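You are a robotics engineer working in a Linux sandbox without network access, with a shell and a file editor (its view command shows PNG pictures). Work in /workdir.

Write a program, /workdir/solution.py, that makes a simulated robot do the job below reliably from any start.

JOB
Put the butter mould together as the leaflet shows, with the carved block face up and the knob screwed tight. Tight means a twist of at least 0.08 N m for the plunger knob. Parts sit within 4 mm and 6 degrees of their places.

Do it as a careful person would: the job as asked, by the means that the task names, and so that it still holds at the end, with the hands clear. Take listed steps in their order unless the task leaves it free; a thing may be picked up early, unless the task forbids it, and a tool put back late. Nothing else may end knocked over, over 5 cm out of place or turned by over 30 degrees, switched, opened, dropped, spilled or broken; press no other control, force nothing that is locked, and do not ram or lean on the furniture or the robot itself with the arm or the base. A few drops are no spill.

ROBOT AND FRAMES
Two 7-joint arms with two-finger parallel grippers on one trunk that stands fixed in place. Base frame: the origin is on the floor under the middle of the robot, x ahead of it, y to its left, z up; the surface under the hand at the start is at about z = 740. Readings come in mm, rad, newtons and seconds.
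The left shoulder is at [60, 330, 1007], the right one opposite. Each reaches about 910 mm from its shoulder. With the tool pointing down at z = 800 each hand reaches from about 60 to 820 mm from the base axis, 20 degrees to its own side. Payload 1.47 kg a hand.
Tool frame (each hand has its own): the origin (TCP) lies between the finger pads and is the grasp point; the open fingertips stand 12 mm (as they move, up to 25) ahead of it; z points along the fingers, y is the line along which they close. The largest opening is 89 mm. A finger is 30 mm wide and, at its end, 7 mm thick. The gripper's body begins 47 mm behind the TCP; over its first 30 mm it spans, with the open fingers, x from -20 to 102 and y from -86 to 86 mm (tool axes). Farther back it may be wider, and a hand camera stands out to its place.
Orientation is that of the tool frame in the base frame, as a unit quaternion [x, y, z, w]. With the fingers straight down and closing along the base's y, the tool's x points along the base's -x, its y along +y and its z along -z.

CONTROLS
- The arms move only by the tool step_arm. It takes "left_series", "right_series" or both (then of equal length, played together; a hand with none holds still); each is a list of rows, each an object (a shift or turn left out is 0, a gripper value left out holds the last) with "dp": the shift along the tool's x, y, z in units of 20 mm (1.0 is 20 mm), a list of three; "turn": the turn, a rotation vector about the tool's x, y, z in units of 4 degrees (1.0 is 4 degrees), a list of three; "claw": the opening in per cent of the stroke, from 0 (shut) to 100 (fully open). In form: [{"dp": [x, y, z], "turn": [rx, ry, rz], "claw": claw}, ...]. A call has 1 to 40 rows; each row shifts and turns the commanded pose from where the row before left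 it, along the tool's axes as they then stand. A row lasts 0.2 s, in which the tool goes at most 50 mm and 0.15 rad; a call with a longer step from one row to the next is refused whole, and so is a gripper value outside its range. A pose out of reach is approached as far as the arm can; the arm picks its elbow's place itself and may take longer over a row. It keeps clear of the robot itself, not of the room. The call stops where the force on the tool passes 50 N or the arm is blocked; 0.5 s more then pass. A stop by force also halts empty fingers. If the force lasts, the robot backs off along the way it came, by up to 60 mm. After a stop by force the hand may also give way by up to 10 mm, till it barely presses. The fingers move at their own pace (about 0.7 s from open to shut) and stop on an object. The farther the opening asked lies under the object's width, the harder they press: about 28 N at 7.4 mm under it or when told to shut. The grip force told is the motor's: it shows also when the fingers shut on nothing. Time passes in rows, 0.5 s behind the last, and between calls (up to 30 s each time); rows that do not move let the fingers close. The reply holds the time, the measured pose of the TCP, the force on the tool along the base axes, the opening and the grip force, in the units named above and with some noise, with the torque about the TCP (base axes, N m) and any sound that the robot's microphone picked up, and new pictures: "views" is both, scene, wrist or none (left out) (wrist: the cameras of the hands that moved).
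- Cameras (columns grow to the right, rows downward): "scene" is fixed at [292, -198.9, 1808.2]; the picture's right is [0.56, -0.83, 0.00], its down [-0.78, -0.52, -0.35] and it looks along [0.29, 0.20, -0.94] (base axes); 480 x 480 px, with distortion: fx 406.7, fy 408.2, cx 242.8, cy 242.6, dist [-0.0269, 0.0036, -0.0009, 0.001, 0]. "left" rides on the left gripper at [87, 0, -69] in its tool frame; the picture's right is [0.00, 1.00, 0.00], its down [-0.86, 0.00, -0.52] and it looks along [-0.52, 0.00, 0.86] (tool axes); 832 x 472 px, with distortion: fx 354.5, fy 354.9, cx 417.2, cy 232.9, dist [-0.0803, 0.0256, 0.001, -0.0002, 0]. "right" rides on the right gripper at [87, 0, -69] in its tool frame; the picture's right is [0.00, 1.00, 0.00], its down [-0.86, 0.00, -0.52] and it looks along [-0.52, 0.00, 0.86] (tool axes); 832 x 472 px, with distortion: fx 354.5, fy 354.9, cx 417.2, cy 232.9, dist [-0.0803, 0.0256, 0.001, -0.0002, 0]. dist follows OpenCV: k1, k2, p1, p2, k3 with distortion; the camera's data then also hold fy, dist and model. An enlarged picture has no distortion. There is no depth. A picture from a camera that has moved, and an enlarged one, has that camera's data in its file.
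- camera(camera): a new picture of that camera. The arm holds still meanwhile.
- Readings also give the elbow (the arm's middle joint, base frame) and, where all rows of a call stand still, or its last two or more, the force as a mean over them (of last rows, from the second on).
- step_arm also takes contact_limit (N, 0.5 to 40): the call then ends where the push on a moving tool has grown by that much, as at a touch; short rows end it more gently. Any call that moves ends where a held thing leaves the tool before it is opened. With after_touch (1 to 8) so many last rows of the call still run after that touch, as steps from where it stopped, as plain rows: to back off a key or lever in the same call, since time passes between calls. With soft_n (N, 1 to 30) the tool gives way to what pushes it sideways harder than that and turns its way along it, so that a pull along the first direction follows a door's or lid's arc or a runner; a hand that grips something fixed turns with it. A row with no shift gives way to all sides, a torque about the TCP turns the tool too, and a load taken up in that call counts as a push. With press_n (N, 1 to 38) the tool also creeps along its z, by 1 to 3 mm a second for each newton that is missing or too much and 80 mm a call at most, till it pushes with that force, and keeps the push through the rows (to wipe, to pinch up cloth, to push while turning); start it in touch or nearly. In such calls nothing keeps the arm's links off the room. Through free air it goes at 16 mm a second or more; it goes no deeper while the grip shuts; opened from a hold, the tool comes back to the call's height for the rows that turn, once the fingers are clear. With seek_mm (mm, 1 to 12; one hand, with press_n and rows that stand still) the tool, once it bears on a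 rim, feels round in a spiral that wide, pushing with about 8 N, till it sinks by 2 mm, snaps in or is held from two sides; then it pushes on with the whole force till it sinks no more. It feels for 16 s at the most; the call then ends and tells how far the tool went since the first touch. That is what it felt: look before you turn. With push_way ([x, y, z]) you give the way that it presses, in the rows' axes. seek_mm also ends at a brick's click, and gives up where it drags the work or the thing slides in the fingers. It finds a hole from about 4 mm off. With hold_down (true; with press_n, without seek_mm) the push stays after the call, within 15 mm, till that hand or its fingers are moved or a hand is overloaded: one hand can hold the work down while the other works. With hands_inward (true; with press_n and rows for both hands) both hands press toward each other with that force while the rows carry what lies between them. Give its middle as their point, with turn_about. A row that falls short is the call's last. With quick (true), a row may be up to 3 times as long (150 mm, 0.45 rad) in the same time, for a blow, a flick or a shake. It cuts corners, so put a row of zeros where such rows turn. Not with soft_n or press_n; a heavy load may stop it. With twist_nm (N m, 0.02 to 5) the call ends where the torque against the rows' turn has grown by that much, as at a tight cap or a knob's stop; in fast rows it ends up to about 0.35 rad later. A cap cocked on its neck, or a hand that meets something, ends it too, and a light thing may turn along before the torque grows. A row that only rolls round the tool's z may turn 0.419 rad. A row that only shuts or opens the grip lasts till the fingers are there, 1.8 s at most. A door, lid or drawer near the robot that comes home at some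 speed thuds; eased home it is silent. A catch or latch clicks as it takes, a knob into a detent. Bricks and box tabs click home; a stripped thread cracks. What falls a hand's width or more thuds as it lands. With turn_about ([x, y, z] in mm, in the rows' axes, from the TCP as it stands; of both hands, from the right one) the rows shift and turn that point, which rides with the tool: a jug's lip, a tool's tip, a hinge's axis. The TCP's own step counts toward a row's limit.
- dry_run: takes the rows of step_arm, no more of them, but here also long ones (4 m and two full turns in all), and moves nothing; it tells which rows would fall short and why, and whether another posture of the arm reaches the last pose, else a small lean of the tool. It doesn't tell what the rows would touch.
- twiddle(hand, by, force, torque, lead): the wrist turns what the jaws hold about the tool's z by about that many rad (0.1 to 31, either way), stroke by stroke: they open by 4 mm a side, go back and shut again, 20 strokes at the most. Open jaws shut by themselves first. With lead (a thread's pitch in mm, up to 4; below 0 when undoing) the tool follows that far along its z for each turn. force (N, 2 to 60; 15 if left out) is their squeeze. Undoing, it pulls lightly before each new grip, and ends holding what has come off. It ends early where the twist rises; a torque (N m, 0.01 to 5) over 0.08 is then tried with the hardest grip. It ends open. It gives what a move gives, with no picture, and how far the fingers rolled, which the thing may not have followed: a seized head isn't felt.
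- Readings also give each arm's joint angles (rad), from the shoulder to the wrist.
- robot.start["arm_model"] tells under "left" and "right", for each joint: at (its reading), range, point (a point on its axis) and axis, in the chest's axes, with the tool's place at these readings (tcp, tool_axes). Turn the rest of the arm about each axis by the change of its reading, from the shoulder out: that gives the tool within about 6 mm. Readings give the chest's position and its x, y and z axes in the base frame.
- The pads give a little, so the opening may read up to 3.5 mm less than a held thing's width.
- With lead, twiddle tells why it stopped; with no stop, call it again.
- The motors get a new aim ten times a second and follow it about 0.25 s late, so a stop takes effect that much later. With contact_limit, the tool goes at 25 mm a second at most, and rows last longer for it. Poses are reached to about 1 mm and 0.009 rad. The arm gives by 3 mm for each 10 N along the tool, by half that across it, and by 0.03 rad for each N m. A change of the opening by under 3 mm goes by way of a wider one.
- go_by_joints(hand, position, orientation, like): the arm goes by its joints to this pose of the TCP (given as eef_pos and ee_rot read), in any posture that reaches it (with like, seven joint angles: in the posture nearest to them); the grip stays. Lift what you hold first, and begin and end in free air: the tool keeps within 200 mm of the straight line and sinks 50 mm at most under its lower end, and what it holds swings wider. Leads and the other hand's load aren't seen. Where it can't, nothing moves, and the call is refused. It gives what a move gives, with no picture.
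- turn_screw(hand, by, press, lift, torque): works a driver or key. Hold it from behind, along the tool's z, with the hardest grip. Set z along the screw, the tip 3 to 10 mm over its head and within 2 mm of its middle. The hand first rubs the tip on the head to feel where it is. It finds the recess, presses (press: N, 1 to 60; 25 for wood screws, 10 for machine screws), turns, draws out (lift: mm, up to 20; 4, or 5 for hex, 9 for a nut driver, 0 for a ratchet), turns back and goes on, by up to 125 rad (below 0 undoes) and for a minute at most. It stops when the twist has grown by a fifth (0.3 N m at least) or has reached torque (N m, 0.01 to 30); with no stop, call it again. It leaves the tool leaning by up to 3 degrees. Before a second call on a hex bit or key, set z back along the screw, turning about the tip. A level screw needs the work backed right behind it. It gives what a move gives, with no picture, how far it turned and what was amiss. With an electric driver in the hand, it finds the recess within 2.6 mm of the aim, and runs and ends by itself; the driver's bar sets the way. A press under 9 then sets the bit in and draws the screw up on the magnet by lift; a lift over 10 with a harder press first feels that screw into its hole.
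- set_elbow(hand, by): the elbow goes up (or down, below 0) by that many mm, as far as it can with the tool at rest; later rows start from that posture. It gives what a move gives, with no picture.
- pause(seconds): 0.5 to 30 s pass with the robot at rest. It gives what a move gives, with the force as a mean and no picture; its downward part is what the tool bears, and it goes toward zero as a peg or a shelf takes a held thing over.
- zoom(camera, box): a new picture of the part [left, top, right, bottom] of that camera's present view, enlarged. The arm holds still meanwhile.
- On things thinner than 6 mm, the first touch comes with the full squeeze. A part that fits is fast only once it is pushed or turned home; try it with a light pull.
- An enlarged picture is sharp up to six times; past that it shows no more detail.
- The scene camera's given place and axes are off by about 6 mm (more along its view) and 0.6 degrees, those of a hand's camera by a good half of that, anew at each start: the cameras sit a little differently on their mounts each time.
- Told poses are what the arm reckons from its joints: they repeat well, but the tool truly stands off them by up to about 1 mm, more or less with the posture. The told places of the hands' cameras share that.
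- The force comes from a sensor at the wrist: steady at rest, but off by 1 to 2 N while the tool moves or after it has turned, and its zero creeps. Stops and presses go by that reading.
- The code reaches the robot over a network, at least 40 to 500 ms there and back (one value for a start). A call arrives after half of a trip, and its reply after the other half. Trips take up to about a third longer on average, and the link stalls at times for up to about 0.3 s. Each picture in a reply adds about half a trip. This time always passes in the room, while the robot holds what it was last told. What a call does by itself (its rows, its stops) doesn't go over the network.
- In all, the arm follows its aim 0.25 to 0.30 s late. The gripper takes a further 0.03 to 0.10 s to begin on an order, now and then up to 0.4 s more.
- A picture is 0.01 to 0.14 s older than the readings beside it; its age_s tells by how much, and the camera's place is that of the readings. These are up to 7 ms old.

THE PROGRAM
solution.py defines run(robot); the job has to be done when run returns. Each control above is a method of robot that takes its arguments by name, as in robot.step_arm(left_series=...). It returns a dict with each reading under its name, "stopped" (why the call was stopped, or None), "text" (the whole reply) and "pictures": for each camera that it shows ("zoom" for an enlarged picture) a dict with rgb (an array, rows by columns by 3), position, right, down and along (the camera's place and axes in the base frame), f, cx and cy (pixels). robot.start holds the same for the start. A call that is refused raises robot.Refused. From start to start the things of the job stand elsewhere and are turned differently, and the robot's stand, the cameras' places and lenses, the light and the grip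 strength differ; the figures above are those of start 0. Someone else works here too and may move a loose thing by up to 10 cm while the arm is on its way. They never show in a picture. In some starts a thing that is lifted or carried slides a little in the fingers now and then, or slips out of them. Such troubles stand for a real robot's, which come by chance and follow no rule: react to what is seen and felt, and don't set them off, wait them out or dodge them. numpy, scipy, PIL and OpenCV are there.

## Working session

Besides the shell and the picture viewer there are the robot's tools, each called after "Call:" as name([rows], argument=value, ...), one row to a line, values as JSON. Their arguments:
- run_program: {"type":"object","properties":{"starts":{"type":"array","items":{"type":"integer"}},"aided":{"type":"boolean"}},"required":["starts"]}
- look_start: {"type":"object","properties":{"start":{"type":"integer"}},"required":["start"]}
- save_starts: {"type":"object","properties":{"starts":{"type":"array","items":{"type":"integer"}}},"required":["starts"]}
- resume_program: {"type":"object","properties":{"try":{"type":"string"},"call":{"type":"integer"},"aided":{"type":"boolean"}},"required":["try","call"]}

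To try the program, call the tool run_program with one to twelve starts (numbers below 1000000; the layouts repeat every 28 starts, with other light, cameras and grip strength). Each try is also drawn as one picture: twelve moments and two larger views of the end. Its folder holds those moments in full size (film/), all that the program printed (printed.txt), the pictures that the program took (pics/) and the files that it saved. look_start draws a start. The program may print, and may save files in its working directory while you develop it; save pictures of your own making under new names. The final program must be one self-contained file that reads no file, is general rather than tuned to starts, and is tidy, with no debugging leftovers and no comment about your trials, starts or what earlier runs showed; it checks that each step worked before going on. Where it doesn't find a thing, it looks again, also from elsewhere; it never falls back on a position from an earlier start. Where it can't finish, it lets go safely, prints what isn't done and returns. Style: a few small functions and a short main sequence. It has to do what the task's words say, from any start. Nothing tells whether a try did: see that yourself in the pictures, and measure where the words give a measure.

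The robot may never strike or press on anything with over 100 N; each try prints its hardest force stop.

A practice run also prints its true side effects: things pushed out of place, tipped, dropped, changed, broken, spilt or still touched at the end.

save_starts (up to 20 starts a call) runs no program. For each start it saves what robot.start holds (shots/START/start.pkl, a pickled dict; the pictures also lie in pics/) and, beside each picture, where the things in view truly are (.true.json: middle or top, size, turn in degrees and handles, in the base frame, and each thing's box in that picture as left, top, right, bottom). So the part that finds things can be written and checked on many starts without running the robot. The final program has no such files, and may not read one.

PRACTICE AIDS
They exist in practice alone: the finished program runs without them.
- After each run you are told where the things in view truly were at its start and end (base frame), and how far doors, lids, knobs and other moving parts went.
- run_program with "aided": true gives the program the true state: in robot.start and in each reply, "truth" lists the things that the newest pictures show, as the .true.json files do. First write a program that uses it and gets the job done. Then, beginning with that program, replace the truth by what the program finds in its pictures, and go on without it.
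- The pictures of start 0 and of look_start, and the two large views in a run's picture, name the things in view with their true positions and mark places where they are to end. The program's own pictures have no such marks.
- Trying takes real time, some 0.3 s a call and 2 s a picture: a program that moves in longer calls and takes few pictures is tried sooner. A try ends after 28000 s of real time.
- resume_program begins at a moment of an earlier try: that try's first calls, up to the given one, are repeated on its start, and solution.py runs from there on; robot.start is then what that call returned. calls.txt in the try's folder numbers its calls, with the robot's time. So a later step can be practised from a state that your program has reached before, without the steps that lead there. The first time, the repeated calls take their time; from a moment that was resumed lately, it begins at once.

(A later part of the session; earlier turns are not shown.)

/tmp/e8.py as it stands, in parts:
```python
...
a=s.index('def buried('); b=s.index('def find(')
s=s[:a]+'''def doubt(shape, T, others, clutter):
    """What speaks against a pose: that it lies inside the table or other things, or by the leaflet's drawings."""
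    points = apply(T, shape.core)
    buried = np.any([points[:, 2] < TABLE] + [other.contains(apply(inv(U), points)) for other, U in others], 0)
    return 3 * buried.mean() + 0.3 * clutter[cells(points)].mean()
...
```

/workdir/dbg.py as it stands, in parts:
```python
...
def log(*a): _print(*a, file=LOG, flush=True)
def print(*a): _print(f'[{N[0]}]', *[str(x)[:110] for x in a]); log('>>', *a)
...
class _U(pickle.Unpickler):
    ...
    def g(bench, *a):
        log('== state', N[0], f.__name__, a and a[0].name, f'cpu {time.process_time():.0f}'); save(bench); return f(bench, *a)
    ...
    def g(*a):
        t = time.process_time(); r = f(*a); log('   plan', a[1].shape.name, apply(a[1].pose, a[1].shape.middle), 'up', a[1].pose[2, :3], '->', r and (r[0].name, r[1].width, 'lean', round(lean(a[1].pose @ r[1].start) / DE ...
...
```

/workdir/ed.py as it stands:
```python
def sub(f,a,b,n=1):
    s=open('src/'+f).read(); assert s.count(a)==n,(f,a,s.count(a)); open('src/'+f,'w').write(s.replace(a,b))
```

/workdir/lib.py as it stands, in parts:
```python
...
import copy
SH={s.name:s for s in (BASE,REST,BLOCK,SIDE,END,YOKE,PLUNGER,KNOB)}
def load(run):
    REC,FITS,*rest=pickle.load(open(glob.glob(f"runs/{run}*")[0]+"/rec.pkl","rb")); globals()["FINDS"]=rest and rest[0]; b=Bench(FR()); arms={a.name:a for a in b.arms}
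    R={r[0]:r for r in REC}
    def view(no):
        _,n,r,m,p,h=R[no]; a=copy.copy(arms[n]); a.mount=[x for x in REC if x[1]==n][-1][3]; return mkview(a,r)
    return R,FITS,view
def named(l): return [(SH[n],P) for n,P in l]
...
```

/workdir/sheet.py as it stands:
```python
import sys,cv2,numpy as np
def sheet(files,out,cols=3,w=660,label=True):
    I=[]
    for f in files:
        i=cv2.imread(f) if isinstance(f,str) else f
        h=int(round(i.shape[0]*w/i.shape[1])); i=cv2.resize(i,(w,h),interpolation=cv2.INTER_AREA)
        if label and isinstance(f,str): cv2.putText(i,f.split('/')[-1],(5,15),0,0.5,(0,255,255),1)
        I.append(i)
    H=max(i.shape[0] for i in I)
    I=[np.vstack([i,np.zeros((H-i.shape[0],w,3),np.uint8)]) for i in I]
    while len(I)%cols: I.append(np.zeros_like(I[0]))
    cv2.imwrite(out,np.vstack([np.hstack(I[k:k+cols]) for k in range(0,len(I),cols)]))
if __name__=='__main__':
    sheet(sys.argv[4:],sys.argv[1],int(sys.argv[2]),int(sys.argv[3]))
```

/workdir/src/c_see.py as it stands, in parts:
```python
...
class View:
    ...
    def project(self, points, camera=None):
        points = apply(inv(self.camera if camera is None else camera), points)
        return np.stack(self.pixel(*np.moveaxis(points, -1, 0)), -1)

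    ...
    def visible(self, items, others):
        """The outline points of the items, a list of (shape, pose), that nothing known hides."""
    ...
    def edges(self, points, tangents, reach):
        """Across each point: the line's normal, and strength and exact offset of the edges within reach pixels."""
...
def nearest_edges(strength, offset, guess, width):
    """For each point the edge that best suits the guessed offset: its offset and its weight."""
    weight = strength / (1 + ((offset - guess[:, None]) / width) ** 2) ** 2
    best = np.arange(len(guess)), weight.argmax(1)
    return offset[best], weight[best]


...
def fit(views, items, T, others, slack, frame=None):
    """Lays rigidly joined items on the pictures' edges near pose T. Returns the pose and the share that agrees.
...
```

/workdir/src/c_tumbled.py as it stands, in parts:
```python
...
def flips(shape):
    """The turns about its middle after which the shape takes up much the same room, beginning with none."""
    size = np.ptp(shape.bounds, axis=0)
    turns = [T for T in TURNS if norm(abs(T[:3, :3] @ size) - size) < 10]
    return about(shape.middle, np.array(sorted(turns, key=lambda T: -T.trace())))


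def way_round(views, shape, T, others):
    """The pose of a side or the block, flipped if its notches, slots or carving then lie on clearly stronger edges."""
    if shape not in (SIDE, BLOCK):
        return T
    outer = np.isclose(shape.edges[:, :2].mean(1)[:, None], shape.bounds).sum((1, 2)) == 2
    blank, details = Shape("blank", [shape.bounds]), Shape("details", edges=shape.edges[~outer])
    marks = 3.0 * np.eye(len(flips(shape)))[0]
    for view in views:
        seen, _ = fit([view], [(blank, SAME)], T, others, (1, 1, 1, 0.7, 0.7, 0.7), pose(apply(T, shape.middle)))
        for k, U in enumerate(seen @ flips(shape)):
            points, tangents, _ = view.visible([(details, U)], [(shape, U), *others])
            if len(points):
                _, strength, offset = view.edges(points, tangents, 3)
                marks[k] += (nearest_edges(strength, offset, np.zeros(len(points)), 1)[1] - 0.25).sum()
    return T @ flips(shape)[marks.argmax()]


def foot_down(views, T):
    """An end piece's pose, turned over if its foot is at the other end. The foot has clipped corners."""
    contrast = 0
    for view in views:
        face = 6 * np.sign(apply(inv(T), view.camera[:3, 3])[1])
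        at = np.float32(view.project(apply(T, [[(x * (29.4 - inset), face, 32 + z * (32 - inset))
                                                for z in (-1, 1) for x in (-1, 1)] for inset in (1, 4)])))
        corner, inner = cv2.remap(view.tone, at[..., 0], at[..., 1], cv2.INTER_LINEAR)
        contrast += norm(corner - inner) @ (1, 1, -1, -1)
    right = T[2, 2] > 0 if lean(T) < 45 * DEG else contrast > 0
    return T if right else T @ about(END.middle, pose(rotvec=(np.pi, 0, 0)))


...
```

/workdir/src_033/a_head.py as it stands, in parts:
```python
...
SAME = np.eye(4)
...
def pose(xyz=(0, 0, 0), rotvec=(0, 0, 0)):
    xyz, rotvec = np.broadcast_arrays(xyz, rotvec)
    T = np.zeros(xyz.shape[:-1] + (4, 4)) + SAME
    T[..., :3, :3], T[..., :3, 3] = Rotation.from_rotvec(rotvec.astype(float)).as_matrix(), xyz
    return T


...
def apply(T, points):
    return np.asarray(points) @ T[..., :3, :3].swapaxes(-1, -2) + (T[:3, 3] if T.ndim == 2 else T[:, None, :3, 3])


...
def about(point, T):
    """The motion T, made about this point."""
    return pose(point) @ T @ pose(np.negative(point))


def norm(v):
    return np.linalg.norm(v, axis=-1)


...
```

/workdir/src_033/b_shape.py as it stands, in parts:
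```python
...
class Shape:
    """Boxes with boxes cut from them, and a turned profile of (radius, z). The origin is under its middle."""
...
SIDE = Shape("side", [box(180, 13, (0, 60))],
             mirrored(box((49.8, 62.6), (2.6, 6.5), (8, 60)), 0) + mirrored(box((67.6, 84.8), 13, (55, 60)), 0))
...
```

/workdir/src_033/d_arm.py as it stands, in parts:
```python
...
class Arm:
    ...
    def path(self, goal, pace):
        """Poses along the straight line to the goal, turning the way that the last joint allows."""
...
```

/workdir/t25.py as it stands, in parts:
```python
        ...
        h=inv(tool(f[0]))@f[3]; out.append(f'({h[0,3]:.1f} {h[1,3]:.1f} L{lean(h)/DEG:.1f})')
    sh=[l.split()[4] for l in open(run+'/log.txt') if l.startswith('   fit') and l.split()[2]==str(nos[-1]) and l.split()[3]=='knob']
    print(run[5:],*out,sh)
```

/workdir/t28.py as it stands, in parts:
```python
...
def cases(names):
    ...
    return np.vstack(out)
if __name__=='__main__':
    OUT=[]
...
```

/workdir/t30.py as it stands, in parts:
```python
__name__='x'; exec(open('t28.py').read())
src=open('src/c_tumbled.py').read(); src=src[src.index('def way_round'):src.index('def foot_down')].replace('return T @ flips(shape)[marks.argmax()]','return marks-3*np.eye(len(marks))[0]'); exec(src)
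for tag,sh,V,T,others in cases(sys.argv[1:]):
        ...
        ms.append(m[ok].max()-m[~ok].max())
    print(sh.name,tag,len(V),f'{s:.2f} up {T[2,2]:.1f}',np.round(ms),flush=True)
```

```bash
cd /workdir && cat t28.py; cat dev.py | head -60; sed -i 's/^SH={s.name:s for s in (BASE,REST,BLOCK,SIDE,END,YOKE,PLUNGER,KNOB)}/SH={s.name:s for s in (BASE,REST,BLOCK,SIDE,END,YOKE,PLUNGER,KNOB)}; SH["blank"]=Shape("blank",[SIDE.bounds])/' lib.py; python3 - <<'E'
exec(open('lib.py').read().replace("if __name__","if 0 and __name__"))
R,FITS,view=load('038_start37')
ims=[cv2.resize(view(n).lens['rgb'][:,:,::-1],None,fx=1,fy=1) for n in (168,171,181,195)]
sheet(ims,'v/a.png',2,832)
E
```

```text
exec(open('lib.py').read())
D=pickle.load(open('/tmp/flips.pkl','rb')); C={}
def cases(names):
    if 'side' in names:
        b,view,nos=raw('035_start79'); M,others,T0,cl=pickle.load(open('/tmp/s79.pkl','rb')); others=named(others)
        for a,m in zip(b.arms,M): a.mount=m
        T=T0@flat(4.4,0.5,0)
        yield '79 find',SIDE,[view(n) for n in (128,131,133,135)],T,others
        for n in (128,131,133,135): yield '79 one',SIDE,[view(n)],T,others
        yield '79 pick',SIDE,[view(139,29)],T,others
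        v=view(192,21); yield '79 seat',SIDE,[v],flat(483,42,TABLE,159*DEG)@PLACES[SIDE][1]@about(SIDE.middle,pose(rotvec=(0,np.pi,0))),others
    for run,kind,nos,name,U,others in D:
        if name in names:
            if run not in C: C.clear(); C[run]=load(run)[2]
            yield f'{run[:3]}{run[9:]} {kind} {nos[0]}',SH[name],[C[run](n) for n in nos],U,named(others)
def detail(views,items,others):
    out=[]
    for k,view in enumerate(views):
        points,tangents,outward=view.visible(items,others)
        if len(points)>5:
            _,s,o=view.edges(points,tangents,3)
            out.append(np.c_[nearest_edges(s,o,np.zeros(len(points)),1.8)[1],nearest_edges(s,o,np.zeros(len(points)),1.0)[1],view.kind_at(points-2*outward)==GREEN,view.project(points),np.full(len(points),k),points])
    return np.vstack(out)
if __name__=='__main__':
    OUT=[]
    for tag,sh,V,T,others in cases(sys.argv[2:]):
        size=np.ptp(sh.bounds,axis=0); T,_=fit(V,[(sh,SAME)],T,others,(1.5,1.5,1.5,2,2,2),pose(apply(T,sh.middle))); row=[]
        for F in TURNS:
            if norm(abs(F[:3,:3]@size)-size)<10:
                U0=T@about(sh.middle,F); U,s=fit(V,[(sh,SAME)],U0,others,(1.5,1.5,1.5,2,2,2),pose(apply(T,sh.middle)))
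                row.append((F,detail(V,[(sh,U0)],others),detail(V,[(sh,U)],others),U0,U))
        OUT.append((tag,sh.name,row))
    pickle.dump(OUT,open(f'/tmp/fl_{sys.argv[1]}.pkl','wb'))
import pickle,glob,time,json,sys,os
os.environ['OMP_NUM_THREADS']='1'
for f in sorted(glob.glob('src/*.py')): exec(compile(open(f).read(),f,'exec'))
from sheet import sheet
np.set_printoptions(precision=2,suppress=True,linewidth=200)
class FR:
    def __init__(s,n=0): s.start=pickle.load(open(f'shots/{n}/start.pkl','rb'))
def mkview(arm,r):
    arm.reading=r
    return View(arm)
def draw(view,items,others=(),scale=2):
    im=cv2.resize(view.lens['rgb'][:,:,::-1],None,fx=scale,fy=scale,interpolation=cv2.INTER_CUBIC)
    P=view.visible(items,others)[0]
    for u,v in (view.project(P)+0.5)*scale-0.5: cv2.circle(im,(int(round(u)),int(round(v))),1,(0,0,255),-1)
    return im
def mnt(a): d=inv(a.told_mount)@a.mount; return np.r_[d[:3,3],rotvec(d)/DEG]
```

View /workdir/v/a.png

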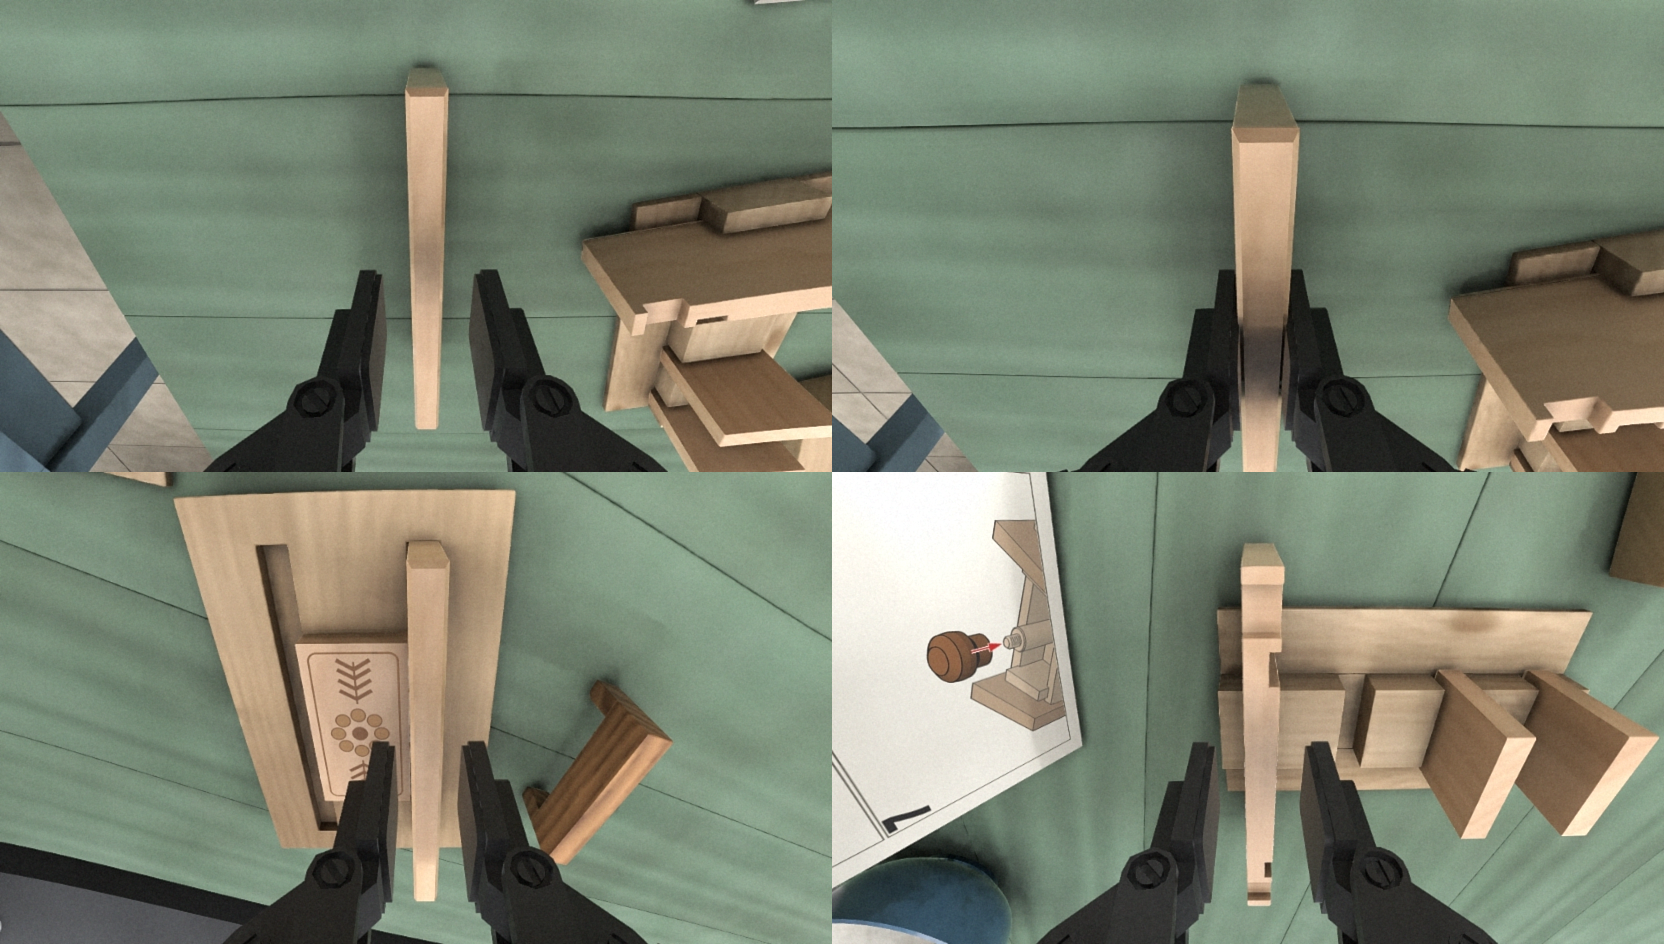

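```bash
cd /workdir && cat > t38.py <<'E'
__name__='x'; exec(open('t28.py').read())
def more():
    R,FITS,view=load('038_start37')
    for no,flip in ((168,1),(171,1),(176,1),(181,1),(195,0),(340,0),(367,0),(381,0),(406,0)):
        f=[f for f in FITS if f[0]==no and f[1][0][0]=='side'][0]
        T=f[3]
        if flip: T=T@about(SIDE.middle,pose(rotvec=(0,np.pi,0)))
        yield f'038 {no}',SIDE,[view(no)],T,named(f[4])
def feats(views,shape,T,others):
    outer = np.isclose(shape.edges[:, :2].mean(1)[:, None], shape.bounds).sum((1, 2)) == 2
    blank, details = Shape("blank", [shape.bounds]), Shape("details", edges=shape.edges[~outer])
    out=[[] for f in flips(shape)]
    for view in views:
        seen, _ = fit([view], [(blank, SAME)], T, others, (1, 1, 1, 0.7, 0.7, 0.7), pose(apply(T, shape.middle)))
        bp,bt,_=view.visible([(blank,seen)],[])
        for k, U in enumerate(seen @ flips(shape)):
            points, tangents, _ = view.visible([(details, U)], [(shape, U), *others])
            if len(points):
                normal, strength, offset = view.edges(points, tangents, 3)
                w=nearest_edges(strength, offset, np.zeros(len(points)), 1)[1]
                d=norm(view.project(points)[:,None]-view.project(bp)) if len(bp) else np.full((len(points),1),99)
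                j=d.argmin(1)
                bn=view.edges(bp,bt,3)[0][j] if len(bp) else normal
                across=abs(((view.project(points)-view.project(bp)[j])*bn).sum(1)) if len(bp) else d[:,0]
                out[k].append(np.c_[w,d.min(1),across,abs((bn*normal).sum(1)),abs((tangents@U[:3,:3])).argmax(1)])
    return [np.vstack(o) if o else np.zeros((0,5)) for o in out]
OUT=[]
for tag,sh,V,T,others in itertools.chain(more() if 'side' in sys.argv else (),cases(sys.argv[1:])):
    T,s=fit(V,[(sh,SAME)],T,others,(1.5,1.5,1.5,2,2,2),pose(apply(T,sh.middle))); F=flips(sh); rows=[]
    for f in F:
        U,_=fit(V,[(sh,SAME)],T@f,others,(1.5,1.5,1.5,2,2,2),pose(apply(T,sh.middle)))
        ok=np.array([(np.allclose(f@g,SAME,atol=.01) if sh is SIDE else (f@g)[2,2]>.9) for g in F])
        rows.append((ok,feats(V,sh,U,others)))
    OUT.append((tag,len(V),s,T[2,2],rows))
pickle.dump(OUT,open(f'/tmp/feat_{sys.argv[1]}.pkl','wb'))
E
nproc; (python3 t38.py side & python3 t38.py block; wait) 2>&1 | tail; ls -la /tmp/feat_*
```

```text
2
-rw-r--r-- 1 agent agent 1883444 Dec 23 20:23 /tmp/feat_block.pkl
-rw-r--r-- 1 agent agent 2072079 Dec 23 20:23 /tmp/feat_side.pkl
```

```bash
cd /workdir && cat > t39.py <<'E'
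import pickle,numpy as np,sys
np.set_printoptions(precision=0,suppress=True,linewidth=220)
RULES={'now':lambda f:(f[:,0]-.25).sum(),
 'far4':lambda f:(f[f[:,1]>4,0]-.25).sum(),
 'far6':lambda f:(f[f[:,1]>6,0]-.25).sum(),
 'par':lambda f:(f[~((f[:,2]<5)&(f[:,3]>.9)&(f[:,1]<12)),0]-.25).sum(),
 'par.2':lambda f:(f[~((f[:,2]<5)&(f[:,3]>.9)&(f[:,1]<12)),0]-.2).sum(),
 'nox':lambda f:(f[f[:,4]!=0,0]-.25).sum(),
 'nox.2':lambda f:(f[f[:,4]!=0,0]-.2).sum()}
print(' '*34,*[f'{k:>9}' for k in RULES])
for tag,n,s,up,rows in pickle.load(open(f'/tmp/feat_{sys.argv[1]}.pkl','rb')):
    out=[]
    for r in RULES.values():
        ms=[]
        for ok,fs in rows:
            m=np.array([r(f) for f in fs]); ms.append(m[ok].max()-m[~ok].max())
        out.append(f'{ms[0]:4.0f}/{min(ms):4.0f}')
    print(f'{tag:22}{n} {s:.2f} {up:4.1f}',*out)
E
python3 t39.py side | awk 'NR<=30 || NR%3==0'; python3 t39.py side | wc -l
```

```text
                                         now      far4      far6       par     par.2       nox     nox.2
038 168               1 0.93 -1.0    0/   0    0/   0    0/   0    0/   0    0/   0    0/   0    0/   0
038 171               1 0.92 -1.0    0/   0    0/   0    0/   0    0/   0    0/   0    0/   0    0/   0
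038 176               1 0.86 -1.0    0/   0    0/   0    0/   0    0/   0    0/   0    0/   0    0/   0
038 181               1 0.91 -1.0    0/   0    0/   0    0/   0    0/   0    0/   0    0/   0    0/   0
038 195               1 0.96  1.0   16/  16   15/  14   10/   9   15/  15   14/  14    9/   9    8/   8
038 340               1 0.88 -1.0    0/ -49    0/   0    0/   0    0/   0    0/   0    0/ -42    0/ -46
038 367               1 0.94 -0.0   17/ -47   11/   3    7/   2   12/   3   15/   6   11/ -44   10/ -46
038 381               1 0.96  1.0   20/  20   16/  16   13/  13   16/  16   17/  16   13/  13   13/  13
038 406               1 0.96  1.0   21/  21   19/  19   17/  17   19/  19   19/  19   15/  15   16/  16
79 find               4 0.91  1.0   42/  42   17/  17    3/   2   21/  21   26/  26   19/  19   24/  24
79 one                1 0.93  1.0   13/  11    2/   2   -0/  -0    9/   8   10/  10   10/   8   11/   9
79 one                1 0.92  1.0   18/  16    8/   7    1/   0   11/   9   10/   9   10/   9   11/  10
79 one                1 0.93  1.0   19/  18    9/   8    1/   1   11/  11   12/  11   11/  10   12/  12
79 one                1 0.92  1.0   10/   9    1/   1   -1/  -1    6/   5    7/   6    3/   3    4/   3
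79 pick               1 0.95  1.0   27/  -7   21/   4   18/   5   21/   6   23/   8   23/ -11   24/ -13
79 seat               1 0.90 -1.0    0/   0    0/   0    0/   0    0/   0    0/   0    0/   0    0/   0
02546 find 134        4 0.95  1.0   72/  69   27/  20   -0/  -0   37/  37   41/  41   38/  38   43/  42
02610 find 91         4 0.93  1.0   79/  79   36/  36   11/   8   45/  44   50/  49   42/  41   47/  46
02610 find 205        4 0.94  1.0   71/  70   37/  35   10/   9   43/  43   48/  48   46/  45   52/  51
02710 pick 49         1 0.96  1.0   16/  16   12/  11   10/   9   12/  12   12/  12    9/   8    8/   8
02710 pick 67         1 0.96  1.0   15/  15   13/  12   12/  10   13/  13   13/  13    8/   8    8/   8
02710 pick 104        1 0.89  1.0   12/ -40   11/   1    9/   1   10/   2   11/   5    6/ -34    6/ -35
02710 pick 126        1 0.95  1.0   40/  31   31/  24   25/  20   27/  21   28/  22   33/  23   34/  24
02710 pick 170        1 0.96  1.0   14/  14   14/  13   10/   9   14/  14   14/  14    7/   7    6/   6
02710 pick 189        1 0.96  1.0   16/  16   14/  12   11/  10   14/  13   14/  13   10/  10   11/  10
03030 pick 57         1 0.96  1.0   14/  14   12/  12   10/   9   12/  12   12/  12    7/   7    7/   7
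03030 pick 74         1 0.96  1.0   10/  10   10/  10    9/   8   10/  10   10/  10    4/   4    4/   4
03031 pick 49         1 0.96  1.0   21/  21   15/  15   13/  13   16/  16   16/  16   13/  13   14/  14
03031 pick 66         1 0.96  1.0   17/  16   11/  11   10/  10   13/  13   13/  13    9/   9   10/   9
03031 pick 141        1 0.96  1.0   15/  15   14/  14   11/  11   15/  15   15/  15    8/   8    7/   7
03035 pick 99         1 0.96  1.0   13/  13   10/  10    9/   9   12/  12   12/  12    7/   6    7/   7
03129 pick 40         1 0.96  1.0   13/  13   10/   8    8/   7    9/   9    9/   9    7/   7    7/   7
03132 pick 84         1 0.96  1.0   15/  15   11/  11   10/  10   12/  12   12/  12    9/   8    9/   9
03137 pick 40         1 0.96  1.0   18/  18   14/  14   12/  11   15/  15   14/  14   11/  11   10/  10
03143 pick 82         1 0.96  1.0   13/  13   11/  11   10/  10   12/  12   12/  12    6/   6    6/   6
50
```

```bash
cd /workdir && cat > t40.py <<'E'
exec(open('t39.py').read().split("print(' '*34")[0])
for tag,n,s,up,rows in pickle.load(open(f'/tmp/feat_side.pkl','rb')):
  if up<0.5 or 'pick 104' in tag or tag=='79 pick' or '195' in tag:
    for name in ('now','far4','par','par.2'):
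        print(f'{tag:18} {name:6}',*[str(np.array([RULES[name](f) for f in fs])[np.argsort(~ok,kind="stable")]).ljust(22) for ok,fs in rows])
E
python3 t40.py; python3 t39.py block | awk 'NR<=12 || NR%3==0'
```

```text
038 168            now    [ 0. -1. -2.  0.]      [ 0. -2.  0. -2.]      [ 0. -2.  0. -2.]      [ 0.  0. -2. -1.]     
038 168            far4   [  0.  -7. -10.   0.]  [ 0. -7.  0. -9.]      [  0. -10.   0.  -7.]  [  0.   0. -10.  -7.] 
038 168            par    [  0.  -9. -11.   0.]  [  0.  -9.   0. -11.]  [  0. -11.   0.  -9.]  [  0.   0. -11.  -9.] 
038 168            par.2  [ 0. -7. -9.  0.]      [ 0. -7.  0. -9.]      [ 0. -9.  0. -7.]      [ 0.  0. -9. -7.]     
038 171            now    [ 0. -7. -7.  0.]      [ 0. -7.  0. -8.]      [ 0. -7.  0. -7.]      [ 0.  0. -7. -7.]     
038 171            far4   [ 0. -7. -8.  0.]      [ 0. -7.  0. -7.]      [ 0. -7.  0. -7.]      [ 0.  0. -8. -7.]     
038 171            par    [ 0. -6. -7.  0.]      [ 0. -6.  0. -7.]      [ 0. -7.  0. -6.]      [ 0.  0. -7. -6.]     
038 171            par.2  [ 0. -5. -5.  0.]      [ 0. -5.  0. -5.]      [ 0. -5.  0. -5.]      [ 0.  0. -5. -5.]     
038 176            now    [ 0. -7. -8.  0.]      [ 0. -7.  0. -8.]      [ 0. -8.  0. -7.]      [ 0.  0. -8. -7.]     
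038 176            far4   [ 0. -7. -8.  0.]      [ 0. -7.  0. -8.]      [ 0. -8.  0. -7.]      [ 0.  0. -8. -7.]     
038 176            par    [ 0. -6. -7.  0.]      [ 0. -6.  0. -7.]      [ 0. -7.  0. -6.]      [ 0.  0. -7. -6.]     
038 176            par.2  [ 0. -5. -6.  0.]      [ 0. -5.  0. -6.]      [ 0. -6.  0. -5.]      [ 0.  0. -6. -5.]     
038 181            now    [ 0. -5. -4.  0.]      [ 0. -5.  0. -4.]      [ 0. -4.  0. -5.]      [ 0.  0. -4. -5.]     
038 181            far4   [  0.  -8. -10.   0.]  [  0.  -8.   0. -10.]  [  0. -10.   0.  -8.]  [  0.   0. -10.  -8.] 
038 181            par    [  0. -10. -12.   0.]  [  0. -10.   0. -12.]  [  0. -12.   0. -10.]  [  0.   0. -12. -10.] 
038 181            par.2  [ 0. -8. -9.  0.]      [ 0. -8.  0. -9.]      [ 0. -9.  0. -8.]      [ 0.  0. -9. -8.]     
038 195            now    [30.  0.  0. 14.]      [30.  0. 14.  0.]      [30.  0. 14.  0.]      [30. 14.  0.  0.]     
038 195            far4   [15.  0.  0.  0.]      [14.  0. -1.  0.]      [14.  0. -1.  0.]      [15.  0.  0.  0.]     
038 195            par    [16.  0.  0.  1.]      [16.  0.  1.  0.]      [16.  0.  1.  0.]      [16.  1.  0.  0.]     
038 195            par.2  [18.  0.  0.  3.]      [18.  0.  3.  0.]      [18.  0.  3.  0.]      [18.  3.  0.  0.]     
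038 340            now    [ 0. -9. -3.  0.]      [ 0. 27. 49. -3.]      [ 0. -2.  0. -9.]      [ 0.  0. -3. -9.]     
038 340            far4   [ 0. -7. -2.  0.]      [  0. -11.   0.  -3.]  [ 0. -3.  0. -8.]      [ 0.  0. -2. -7.]     
038 340            par    [ 0. -7. -4.  0.]      [  0. -12.   0.  -4.]  [ 0. -3.  0. -7.]      [ 0.  0. -4. -7.]     
038 340            par.2  [ 0. -6. -1.  0.]      [  0. -10.   0.  -3.]  [ 0. -1.  0. -6.]      [ 0.  0. -1. -6.]     
038 367            now    [24.  0.  0.  7.]      [23.  0.  3.  0.]      [23.  0.  3.  0.]      [13. 41. 10. 60.]     
038 367            far4   [11.  0.  0. -4.]      [ 8.  0. -6.  0.]      [ 8.  0. -6.  0.]      [ 3. -4.  0.  0.]     
038 367            par    [12.  0.  0. -4.]      [11.  0. -6.  0.]      [11.  0. -6.  0.]      [ 3. -4.  0.  0.]     
038 367            par.2  [15.  0.  0. -1.]      [15.  0. -3.  0.]      [15.  0. -3.  0.]      [ 6. -1.  0.  0.]     
79 pick            now    [32.  0.  0.  5.]      [38.  0.  5. 19.]      [44. 31.  5.  1.]      [ 8. 15.  0. 15.]     
79 pick            far4   [21.  0.  0. -3.]      [14.  0. -5.  0.]      [13.  0. -4.  0.]      [ 4. -5.  0.  0.]     
79 pick            par    [21.  0.  0. -1.]      [15.  0. -2.  0.]      [14.  0. -1.  0.]      [ 6. -5.  0.  0.]     
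79 pick            par.2  [23.  0.  0.  1.]      [18.  0.  0.  0.]      [17.  0.  0.  0.]      [ 8. -2.  0.  0.]     
79 seat            now    [ 0. -8. -6.  0.]      [ 0. -8.  0. -6.]      [ 0. -6.  0. -8.]      [ 0.  0. -6. -8.]     
79 seat            far4   [  0. -10.  -7.   0.]  [  0. -10.   0.  -7.]  [  0.  -7.   0. -10.]  [  0.   0.  -7. -10.] 
79 seat            par    [  0. -11.  -9.   0.]  [  0. -11.   0.  -9.]  [  0.  -9.   0. -11.]  [  0.   0.  -9. -11.] 
79 seat            par.2  [ 0. -9. -7.  0.]      [ 0. -9.  0. -7.]      [ 0. -7.  0. -9.]      [ 0.  0. -7. -9.]     
02710 pick 104     now    [13.  0.  0.  1.]      [ 3.  0. -4.  0.]      [ 3.  0. -4.  0.]      [ 8. 34.  0. 48.]     
02710 pick 104     far4   [11.  0.  0. -1.]      [ 1.  0. -6.  0.]      [ 1.  0. -6.  0.]      [ 7. -3.  0.  0.]     
02710 pick 104     par    [13.  0.  0.  2.]      [ 2.  0. -4.  0.]      [ 2.  0. -4.  0.]      [ 9. -2.  0.  0.]     
02710 pick 104     par.2  [16.  0.  0.  5.]      [ 5.  0. -1.  0.]      [ 5.  0. -1.  0.]      [12.  2.  0.  0.]     
03031 pick 112     now    [47. -3. 22.  7.]      [42. -3.  7. 18.]      [48. 24.  7. -3.]      [43.  8. 18. -3.]     
03031 pick 112     far4   [37. -2. 25.  6.]      [32. -2.  5. 21.]      [38. 27.  6. -2.]      [33.  6. 22. -2.]     
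03031 pick 112     par    [40. -3. 24.  6.]      [35. -3.  6. 20.]      [41. 26.  6. -3.]      [36.  7. 20. -3.]     
03031 pick 112     par.2  [48. -2. 32.  7.]      [44. -2.  7. 28.]      [50. 34.  7. -2.]      [45.  7. 29. -2.]     
03031 pick 127     now    [6. 0. 0. 1.]          [6. 0. 1. 0.]          [6. 0. 1. 0.]          [6. 1. 0. 0.]         
03031 pick 127     far4   [ 4.  0.  0. -0.]      [ 4.  0. -0.  0.]      [ 4.  0. -0.  0.]      [ 4. -0.  0.  0.]     
03031 pick 127     par    [ 4.  0.  0. -0.]      [ 4.  0. -0.  0.]      [ 4.  0. -0.  0.]      [ 4. -0.  0.  0.]     
03031 pick 127     par.2  [6. 0. 0. 1.]          [6. 0. 1. 0.]          [6. 0. 1. 0.]          [6. 1. 0. 0.]         
03031 find 74      now    [132.  -6.  92.  23.]  [134.  -5.  24.  94.]  [137.  95.  25.  -5.]  [132.  23.  92.  -5.] 
03031 find 74      far4   [105.  -8.  83.  16.]  [105.  -8.  15.  84.]  [107.  85.  16.  -8.]  [105.  16.  83.  -8.] 
03031 find 74      par    [117. -11.  87.  20.]  [119. -11.  20.  88.]  [121.  90.  20. -11.]  [117.  19.  87. -11.] 
03031 find 74      par.2  [136.  -8. 106.  23.]  [138.  -8.  23. 107.]  [140. 109.  24.  -8.]  [136.  23. 106.  -8.] 
                                         now      far4      far6       par     par.2       nox     nox.2
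02528 find 35         4 0.97  1.0   44/  43   40/  40   -0/  -0   -1/  -1    6/   6   12/  12   18/  17
02546 find 41         4 0.97  1.0   40/  33   21/  17    0/  -0   -0/  -1    1/   0   11/  10   15/  14
02546 find 56         4 0.95  1.0   39/  34   18/  16   -0/  -0   -1/  -1   -1/  -1   13/  13   18/  18
02546 find 73         4 0.98  1.0   41/  31   24/  19    2/   1    0/   0    1/   1   11/   8   16/  12
02610 find 55         4 0.98  1.0   53/  52   53/  52   -1/  -1   19/  18   29/  29   12/  12   18/  17
02610 find 91         4 0.95  1.0   23/  17   23/  17   -1/  -1    6/   5   12/  11    4/   3    6/   5
02710 pick 32         1 0.98  1.0   78/  77   78/  77   78/  77   78/  77   87/  87    9/   9   12/  12
03030 pick 35         1 0.98  1.0  106/ 106  106/ 106  106/ 104  106/ 106  116/ 116   27/  27   30/  30
03031 pick 32         1 0.97  1.0   97/  97   97/  97   94/  94   97/  97  107/ 107   25/  25   28/  28
03035 pick 34         1 0.98  1.0   80/  79   80/  79   80/  79   80/  79   89/  89   23/  23   26/  26
03035 pick 50         1 0.96  1.0   86/  85   86/  85   86/  85   86/  85   96/  95   26/  26   29/  29
03040 pick 21         1 0.96  1.0   93/  92   93/  92   93/  92   93/  92  103/ 102   19/  19   22/  22
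03132 pick 34         1 -0.86  1.0  -44/ -44  -44/ -44  -42/ -42  -44/ -44  -34/ -34  -12/ -12   -9/  -9
03136 pick 35         1 0.98  1.0   92/  92   92/  92   92/  90   92/  92  103/ 102   22/  22   25/  25
03143 pick 44         1 0.98  1.0   71/  70   71/  70   71/  70   71/  70   80/  79    7/   7   10/  10
```

```bash
cd /workdir && cat ed.py; python3 - <<'E'
exec(open('ed.py').read())
s=open('src/c_tumbled.py').read()
a=s[s.index('    outer = np.isclose'):s.index('    return T @ flips(shape)[marks.argmax()]')]
b='''    blank, marks = Shape("blank", [shape.bounds]), 3.0 * np.eye(len(flips(shape)))[0]
    for view in views:
        seen, _ = fit([view], [(blank, SAME)], T, others, (1, 1, 1, 0.7, 0.7, 0.7), pose(apply(T, shape.middle)))
        rim = view.project(view.visible([(blank, seen)], [])[0])
        for k, U in enumerate(seen @ flips(shape)):
            found = view.visible([(shape, U)], others)
            points, tangents, _ = found[:, norm(view.project(found[0])[:, None] - rim).min(1, initial=9) > 4]
            if len(points):
                _, strength, offset = view.edges(points, tangents, 3)
                marks[k] += (nearest_edges(strength, offset, np.zeros(len(points)), 1)[1] - 0.25).sum()
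'''
sub('c_tumbled.py',a,b)
E
cat > t41.py <<'E'
__name__='x'; exec(open('t38.py').read().split('def feats')[0])
src=open('src/c_tumbled.py').read(); src=src[src.index('def way_round'):src.index('def foot_down')].replace('return T @ flips(shape)[marks.argmax()]','return marks'); exec(src)
for tag,sh,V,T,others in itertools.chain(more() if 'side' in sys.argv else (),cases(sys.argv[1:])):
    T,s=fit(V,[(sh,SAME)],T,others,(1.5,1.5,1.5,2,2,2),pose(apply(T,sh.middle))); ms=[]; F=flips(sh)
    for f in F:
        U,_=fit(V,[(sh,SAME)],T@f,others,(1.5,1.5,1.5,2,2,2),pose(apply(T,sh.middle)))
        m=way_round(V,sh,U,others)
        ok=np.array([(np.allclose(f@g,SAME,atol=.01) if sh is SIDE and T[2,2]>-.5 else (f@g)[2,2]>.9) for g in F])
        ms.append(m[ok].max()-m[~ok].max())
    print(sh.name,tag,len(V),f'{s:.2f} up {T[2,2]:.1f}',np.round(ms), '<<<<' if min(ms)<=0 else '',flush=True)
E
(python3 t41.py side > /tmp/o1 & python3 t41.py block >/tmp/o2; wait) 2>&1 | tail; cat /tmp/o1 /tmp/o2
```

```text
def sub(f,a,b,n=1):
    s=open('src/'+f).read(); assert s.count(a)==n,(f,a,s.count(a)); open('src/'+f,'w').write(s.replace(a,b))
side 038 168 1 0.93 up -1.0 [10.  6.  9. 10.] 
side 038 171 1 0.92 up -1.0 [10. 10. 10. 10.] 
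side 038 176 1 0.86 up -1.0 [10.  8.  9. 10.] 
side 038 181 1 0.91 up -1.0 [11.  7.  9. 11.] 
side 038 195 1 0.96 up 1.0 [16. 11. 11. 12.] 
side 038 340 1 0.88 up -1.0 [ 5.  3. -0.  5.] <<<<
side 038 367 1 0.94 up -0.0 [12.  5.  5.  2.] 
side 038 381 1 0.96 up 1.0 [19. 16. 16. 13.] 
side 038 406 1 0.96 up 1.0 [22. 17. 17. 16.] 
side 79 find 4 0.91 up 1.0 [17. 17. 17. 15.] 
side 79 one 1 0.93 up 1.0 [ 5.  2. -1.  2.] <<<<
side 79 one 1 0.92 up 1.0 [10.  7.  4.  6.] 
side 79 one 1 0.93 up 1.0 [12.  8.  5.  8.] 
side 79 one 1 0.92 up 1.0 [ 4.  1. -2.  1.] <<<<
side 79 pick 1 0.95 up 1.0 [24. 11. 10.  4.] 
side 79 seat 1 0.90 up -1.0 [10.  8.  5. 10.] 
side 02546 find 134 4 0.95 up 1.0 [29. 20. 17. 26.] 
side 02610 find 91 4 0.93 up 1.0 [39. 36. 33. 36.] 
side 02610 find 205 4 0.94 up 1.0 [40. 35. 33. 37.] 
side 02710 pick 49 1 0.96 up 1.0 [15. 10. 10.  9.] 
side 02710 pick 67 1 0.96 up 1.0 [16. 12. 12. 10.] 
side 02710 pick 104 1 0.89 up 1.0 [11. -2. -2.  5.] <<<<
side 02710 pick 126 1 0.95 up 1.0 [34. 21. 21. 23.] 
side 02710 pick 170 1 0.96 up 1.0 [15. 10. 10. 11.] 
side 02710 pick 189 1 0.96 up 1.0 [17. 12. 12. 11.] 
side 03030 pick 57 1 0.96 up 1.0 [15. 12. 12.  9.] 
side 03030 pick 74 1 0.96 up 1.0 [13.  9.  9.  7.] 
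side 03031 pick 49 1 0.96 up 1.0 [18. 15. 15. 12.] 
side 03031 pick 66 1 0.96 up 1.0 [14.  8.  8.  8.] 
side 03031 pick 112 1 0.93 up 0.0 [14. 11.  8. 12.] 
side 03031 pick 127 1 0.91 up -0.0 [4. 2. 2. 1.] 
side 03031 pick 141 1 0.96 up 1.0 [17. 12. 12. 11.] 
side 03031 find 74 4 0.93 up 0.0 [25. 21. 19. 23.] 
side 03035 pick 80 1 0.96 up 1.0 [15. 12. 12.  9.] 
side 03035 pick 99 1 0.96 up 1.0 [13.  9.  9.  7.] 
side 03040 pick 64 1 0.96 up 1.0 [22. 18. 18. 16.] 
side 03040 pick 83 1 0.96 up 1.0 [14. 11. 11.  8.] 
side 03129 pick 40 1 0.96 up 1.0 [13.  8.  8.  7.] 
side 03129 pick 57 1 0.95 up 1.0 [15.  8.  8.  9.] 
side 03132 pick 63 1 0.96 up 1.0 [14. 11. 11.  8.] 
side 03132 pick 84 1 0.96 up 1.0 [14.  9.  9.  8.] 
side 03136 pick 55 1 0.96 up 1.0 [14. 11. 11.  8.] 
side 03136 pick 74 1 0.96 up 1.0 [13.  9.  9.  7.] 
side 03137 pick 40 1 0.96 up 1.0 [17. 14. 14. 11.] 
side 03137 pick 57 1 0.97 up 1.0 [19. 12. 12. 13.] 
side 03143 pick 63 1 0.96 up 1.0 [12.  9.  9.  6.] 
side 03143 pick 82 1 0.96 up 1.0 [14. 11. 11.  8.] 
side 03154 pick 72 1 0.96 up 1.0 [20. 17. 17. 14.] 
side 03154 pick 92 1 0.96 up 1.0 [15. 11. 11.  9.] 
block 02528 find 35 4 0.97 up 1.0 [43. 37. 37. 43.] 
block 02546 find 41 4 0.97 up 1.0 [24. 14. 14. 21.] 
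block 02546 find 56 4 0.95 up 1.0 [21. 13. 13. 22.] 
block 02546 find 73 4 0.98 up 1.0 [27. 16. 16. 27.] 
block 02610 find 55 4 0.98 up 1.0 [56. 49. 49. 56.] 
block 02610 find 91 4 0.95 up 1.0 [26. 14. 14. 26.] 
block 02710 pick 32 1 0.98 up 1.0 [81. 74. 74. 81.] 
block 03030 pick 35 1 0.98 up 1.0 [109. 103. 103. 109.] 
block 03031 pick 32 1 0.97 up 1.0 [100.  95.  95. 100.] 
block 03035 pick 34 1 0.98 up 1.0 [83. 76. 76. 83.] 
block 03035 pick 50 1 0.96 up 1.0 [89. 82. 82. 89.] 
block 03035 pick 62 1 0.98 up 1.0 [85. 79. 79. 85.] 
block 03035 find 42 4 0.95 up 1.0 [48. 36. 36. 48.] 
block 03040 pick 21 1 0.96 up 1.0 [96. 89. 89. 96.] 
block 03040 pick 46 1 0.97 up 1.0 [107. 101. 101. 107.] 
block 03129 pick 22 1 0.98 up 1.0 [80. 73. 73. 80.] 
block 03132 pick 34 1 -0.86 up 1.0 [-41. -47. -47. -41.] <<<<
block 03132 pick 46 1 0.98 up 1.0 [79. 73. 73. 79.] 
block 03132 find 36 4 0.97 up 1.0 [51. 46. 46. 51.] 
block 03136 pick 35 1 0.98 up 1.0 [95. 89. 89. 95.] 
block 03137 pick 22 1 0.97 up 1.0 [70. 64. 64. 70.] 
block 03143 pick 32 1 0.98 up 1.0 [83. 77. 77. 83.] 
block 03143 pick 44 1 0.98 up 1.0 [74. 67. 67. 74.] 
block 03154 pick 53 1 0.96 up 1.0 [54. 47. 47. 54.] 
```

```bash
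cd /workdir && cat > t42.py <<'E'
exec(open('lib.py').read()); import re
src=open('src/c_tumbled.py').read(); src=src[src.index('def way_round'):src.index('def foot_down')].replace('return T @ flips(shape)[marks.argmax()]','return marks'); exec(src)
for d in sorted(glob.glob('runs/03[0148]_*')+glob.glob('runs/027_*'))[int(sys.argv[1])::2]:
    run=d.split('/')[1]
    if not os.path.exists(d+'/rec.pkl'): continue
    R,FITS,view=load(run); out=[]
    for no,name in re.findall(r'fit put_in (\d+) (side|block)',open(d+'/log.txt').read()):
        f=[f for f in FITS if f[0]==int(no) and f[1][0][0]==name][-1]; sh=SH[name]
        m=way_round([view(int(no))],sh,f[3],named(f[4]))
        ok=np.array([(np.allclose(g,SAME,atol=.01) if sh is SIDE else g[2,2]>.9) for g in flips(sh)])
        out.append(f'{name} {no} {m[ok].max()-m[~ok].max():.0f}')
    print(run,out,flush=True)
E
(python3 t42.py 0 > /tmp/o1 & python3 t42.py 1 >/tmp/o2; wait) 2>&1 | tail; cat /tmp/o1 /tmp/o2
```

```text
027_start10 []
030_start31 []
030_start40 []
031_start32 []
031_start37 []
031_start54 []
038_start37 ['block 131 72', 'side 181 -9', 'side 210 15']
030_start30 []
030_start35 []
031_start29 []
031_start36 []
031_start43 []
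034_start43 []
```

```bash
cd /workdir && grep -n "fit " runs/031_start37/log.txt | sed -n 1,24p | cut -c1-120
```

```text
16:   fit refit 22 block 0.97 [ 0.13  0.6  -0.01] [ 0.    0.   -0.15]
17:   fit refit 22 block 0.97 [ 0.23  0.62 -0.26] [ 0.    0.   -0.17]
20:   fit pick 25 block 0.94 [ 0.31 -0.4  -0.18] [-0.    0.03  0.08]
23:   fit refit 28 block 0.92 [-0.05 -0.01  0.01] [-0.    0.05  0.  ]
24:   fit refit 28 block 0.92 [-0.05 -0.01  0.02] [-0.02  0.06  0.03]
25:   fit refit 28 block 0.92 [-0.07  0.01  6.01] [-0.02  0.06  0.03]
26:   fit refit 28 block 0.84 [-0.76 -0.18 10.52] [-0.04  2.15 -0.2 ]
27:   fit refit 28 block 0.44 [-4.45 -1.4   5.13] [-0.04 -0.31 -0.  ]
28:   fit refit 28 block 0.35 [-3.48  0.85  7.44] [ 0.02  0.12 -0.03]
30:   fit refit 30 block 0.93 [-0.03  0.01  0.03] [-0.    0.05  0.  ]
31:   fit refit 30 block 0.93 [-0.04  0.01  0.03] [-0.02  0.05  0.01]
32:   fit refit 30 block 0.93 [-0.02  0.    6.03] [-0.01  0.05  0.01]
33:   fit refit 30 block 0.65 [2.31 0.21 7.97] [-0.01 -0.53 -0.02]
34:   fit refit 30 block 0.40 [ 2.16  0.28 -0.96] [ 0.01 -0.74 -0.08]
35:   fit refit 30 block 0.40 [2.02 0.27 4.93] [ 0.01 -0.41 -0.08]
36:   fit sight_base 30 base 0.96 [-0.48  0.01 -0.52] [-0.02  0.02 -0.05]
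41:   fit sight_base 35 base 0.94 [ 0.07  0.01 -0.75] [-0.01  0.11 -0.01]
42:   fit  35 block 0.97 [-0.46 -0.24  0.41] [-0.17  0.15 -0.08]
48:   fit refit 40 side 0.96 [ 0.26 -0.12  0.02] [0.   0.   0.02]
49:   fit refit 40 side 0.96 [ 0.18 -0.13  0.32] [0.   0.   0.02]
52:   fit pick 43 side 0.94 [-0.01  0.79  0.1 ] [-0.03 -0.04  0.01]
55:   fit refit 46 side 0.89 [ 0.23 -0.06  0.17] [-0.   -0.18  0.  ]
56:   fit refit 46 side 0.91 [ 1.01 -0.01  0.77] [ 0.13 -0.83 -0.09]
57:   fit refit 46 side 0.91 [ 1.33 -0.04  6.7 ] [ 0.11 -1.01 -0.13]
```

```bash
cd /workdir && sed -i 's/fit put_in (/fit (?:put_in)? (/' t42.py && sed -i "s/glob.glob('runs\/027_\*')/glob.glob('runs\/02[5-9]_*')/" t42.py; (python3 t42.py 0 > /tmp/o1 & python3 t42.py 1 >/tmp/o2; wait) 2>&1 | tail; cat /tmp/o1 /tmp/o2
```

```text
025_start28 ['block 57 95', 'side 78 15', 'side 95 18']
025_start51 ['block 62 75', 'side 82 15', 'side 102 17']
027_start10 ['block 45 79', 'side 63 15', 'side 82 14', 'side 185 14', 'side 206 15']
029_start10 []
030_start31 ['block 45 100', 'side 62 16', 'side 154 14']
030_start40 ['block 59 97', 'side 79 16', 'side 99 15']
031_start32 ['block 59 75', 'side 80 15', 'side 97 18']
031_start37 ['block 35 73', 'side 53 17', 'side 70 24']
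031_start54 ['block 67 57', 'side 87 14', 'side 105 13']
038_start37 ['block 131 72', 'side 181 -9', 'side 210 15']
025_start46 ['block 121 77', 'side 158 17', 'side 178 16']
026_start10 ['block 78 80', 'side 138 15', 'side 158 17', 'side 226 16', 'side 259 16']
028_start10 []
030_start30 ['block 52 103', 'side 70 14', 'side 87 14']
030_start35 ['block 75 83', 'side 95 14', 'side 114 14']
031_start29 ['block 35 84', 'side 53 11', 'side 73 15']
031_start36 ['block 50 78', 'side 70 12', 'side 88 14']
031_start43 ['block 59 68', 'side 78 13', 'side 96 14']
034_start43 []
```

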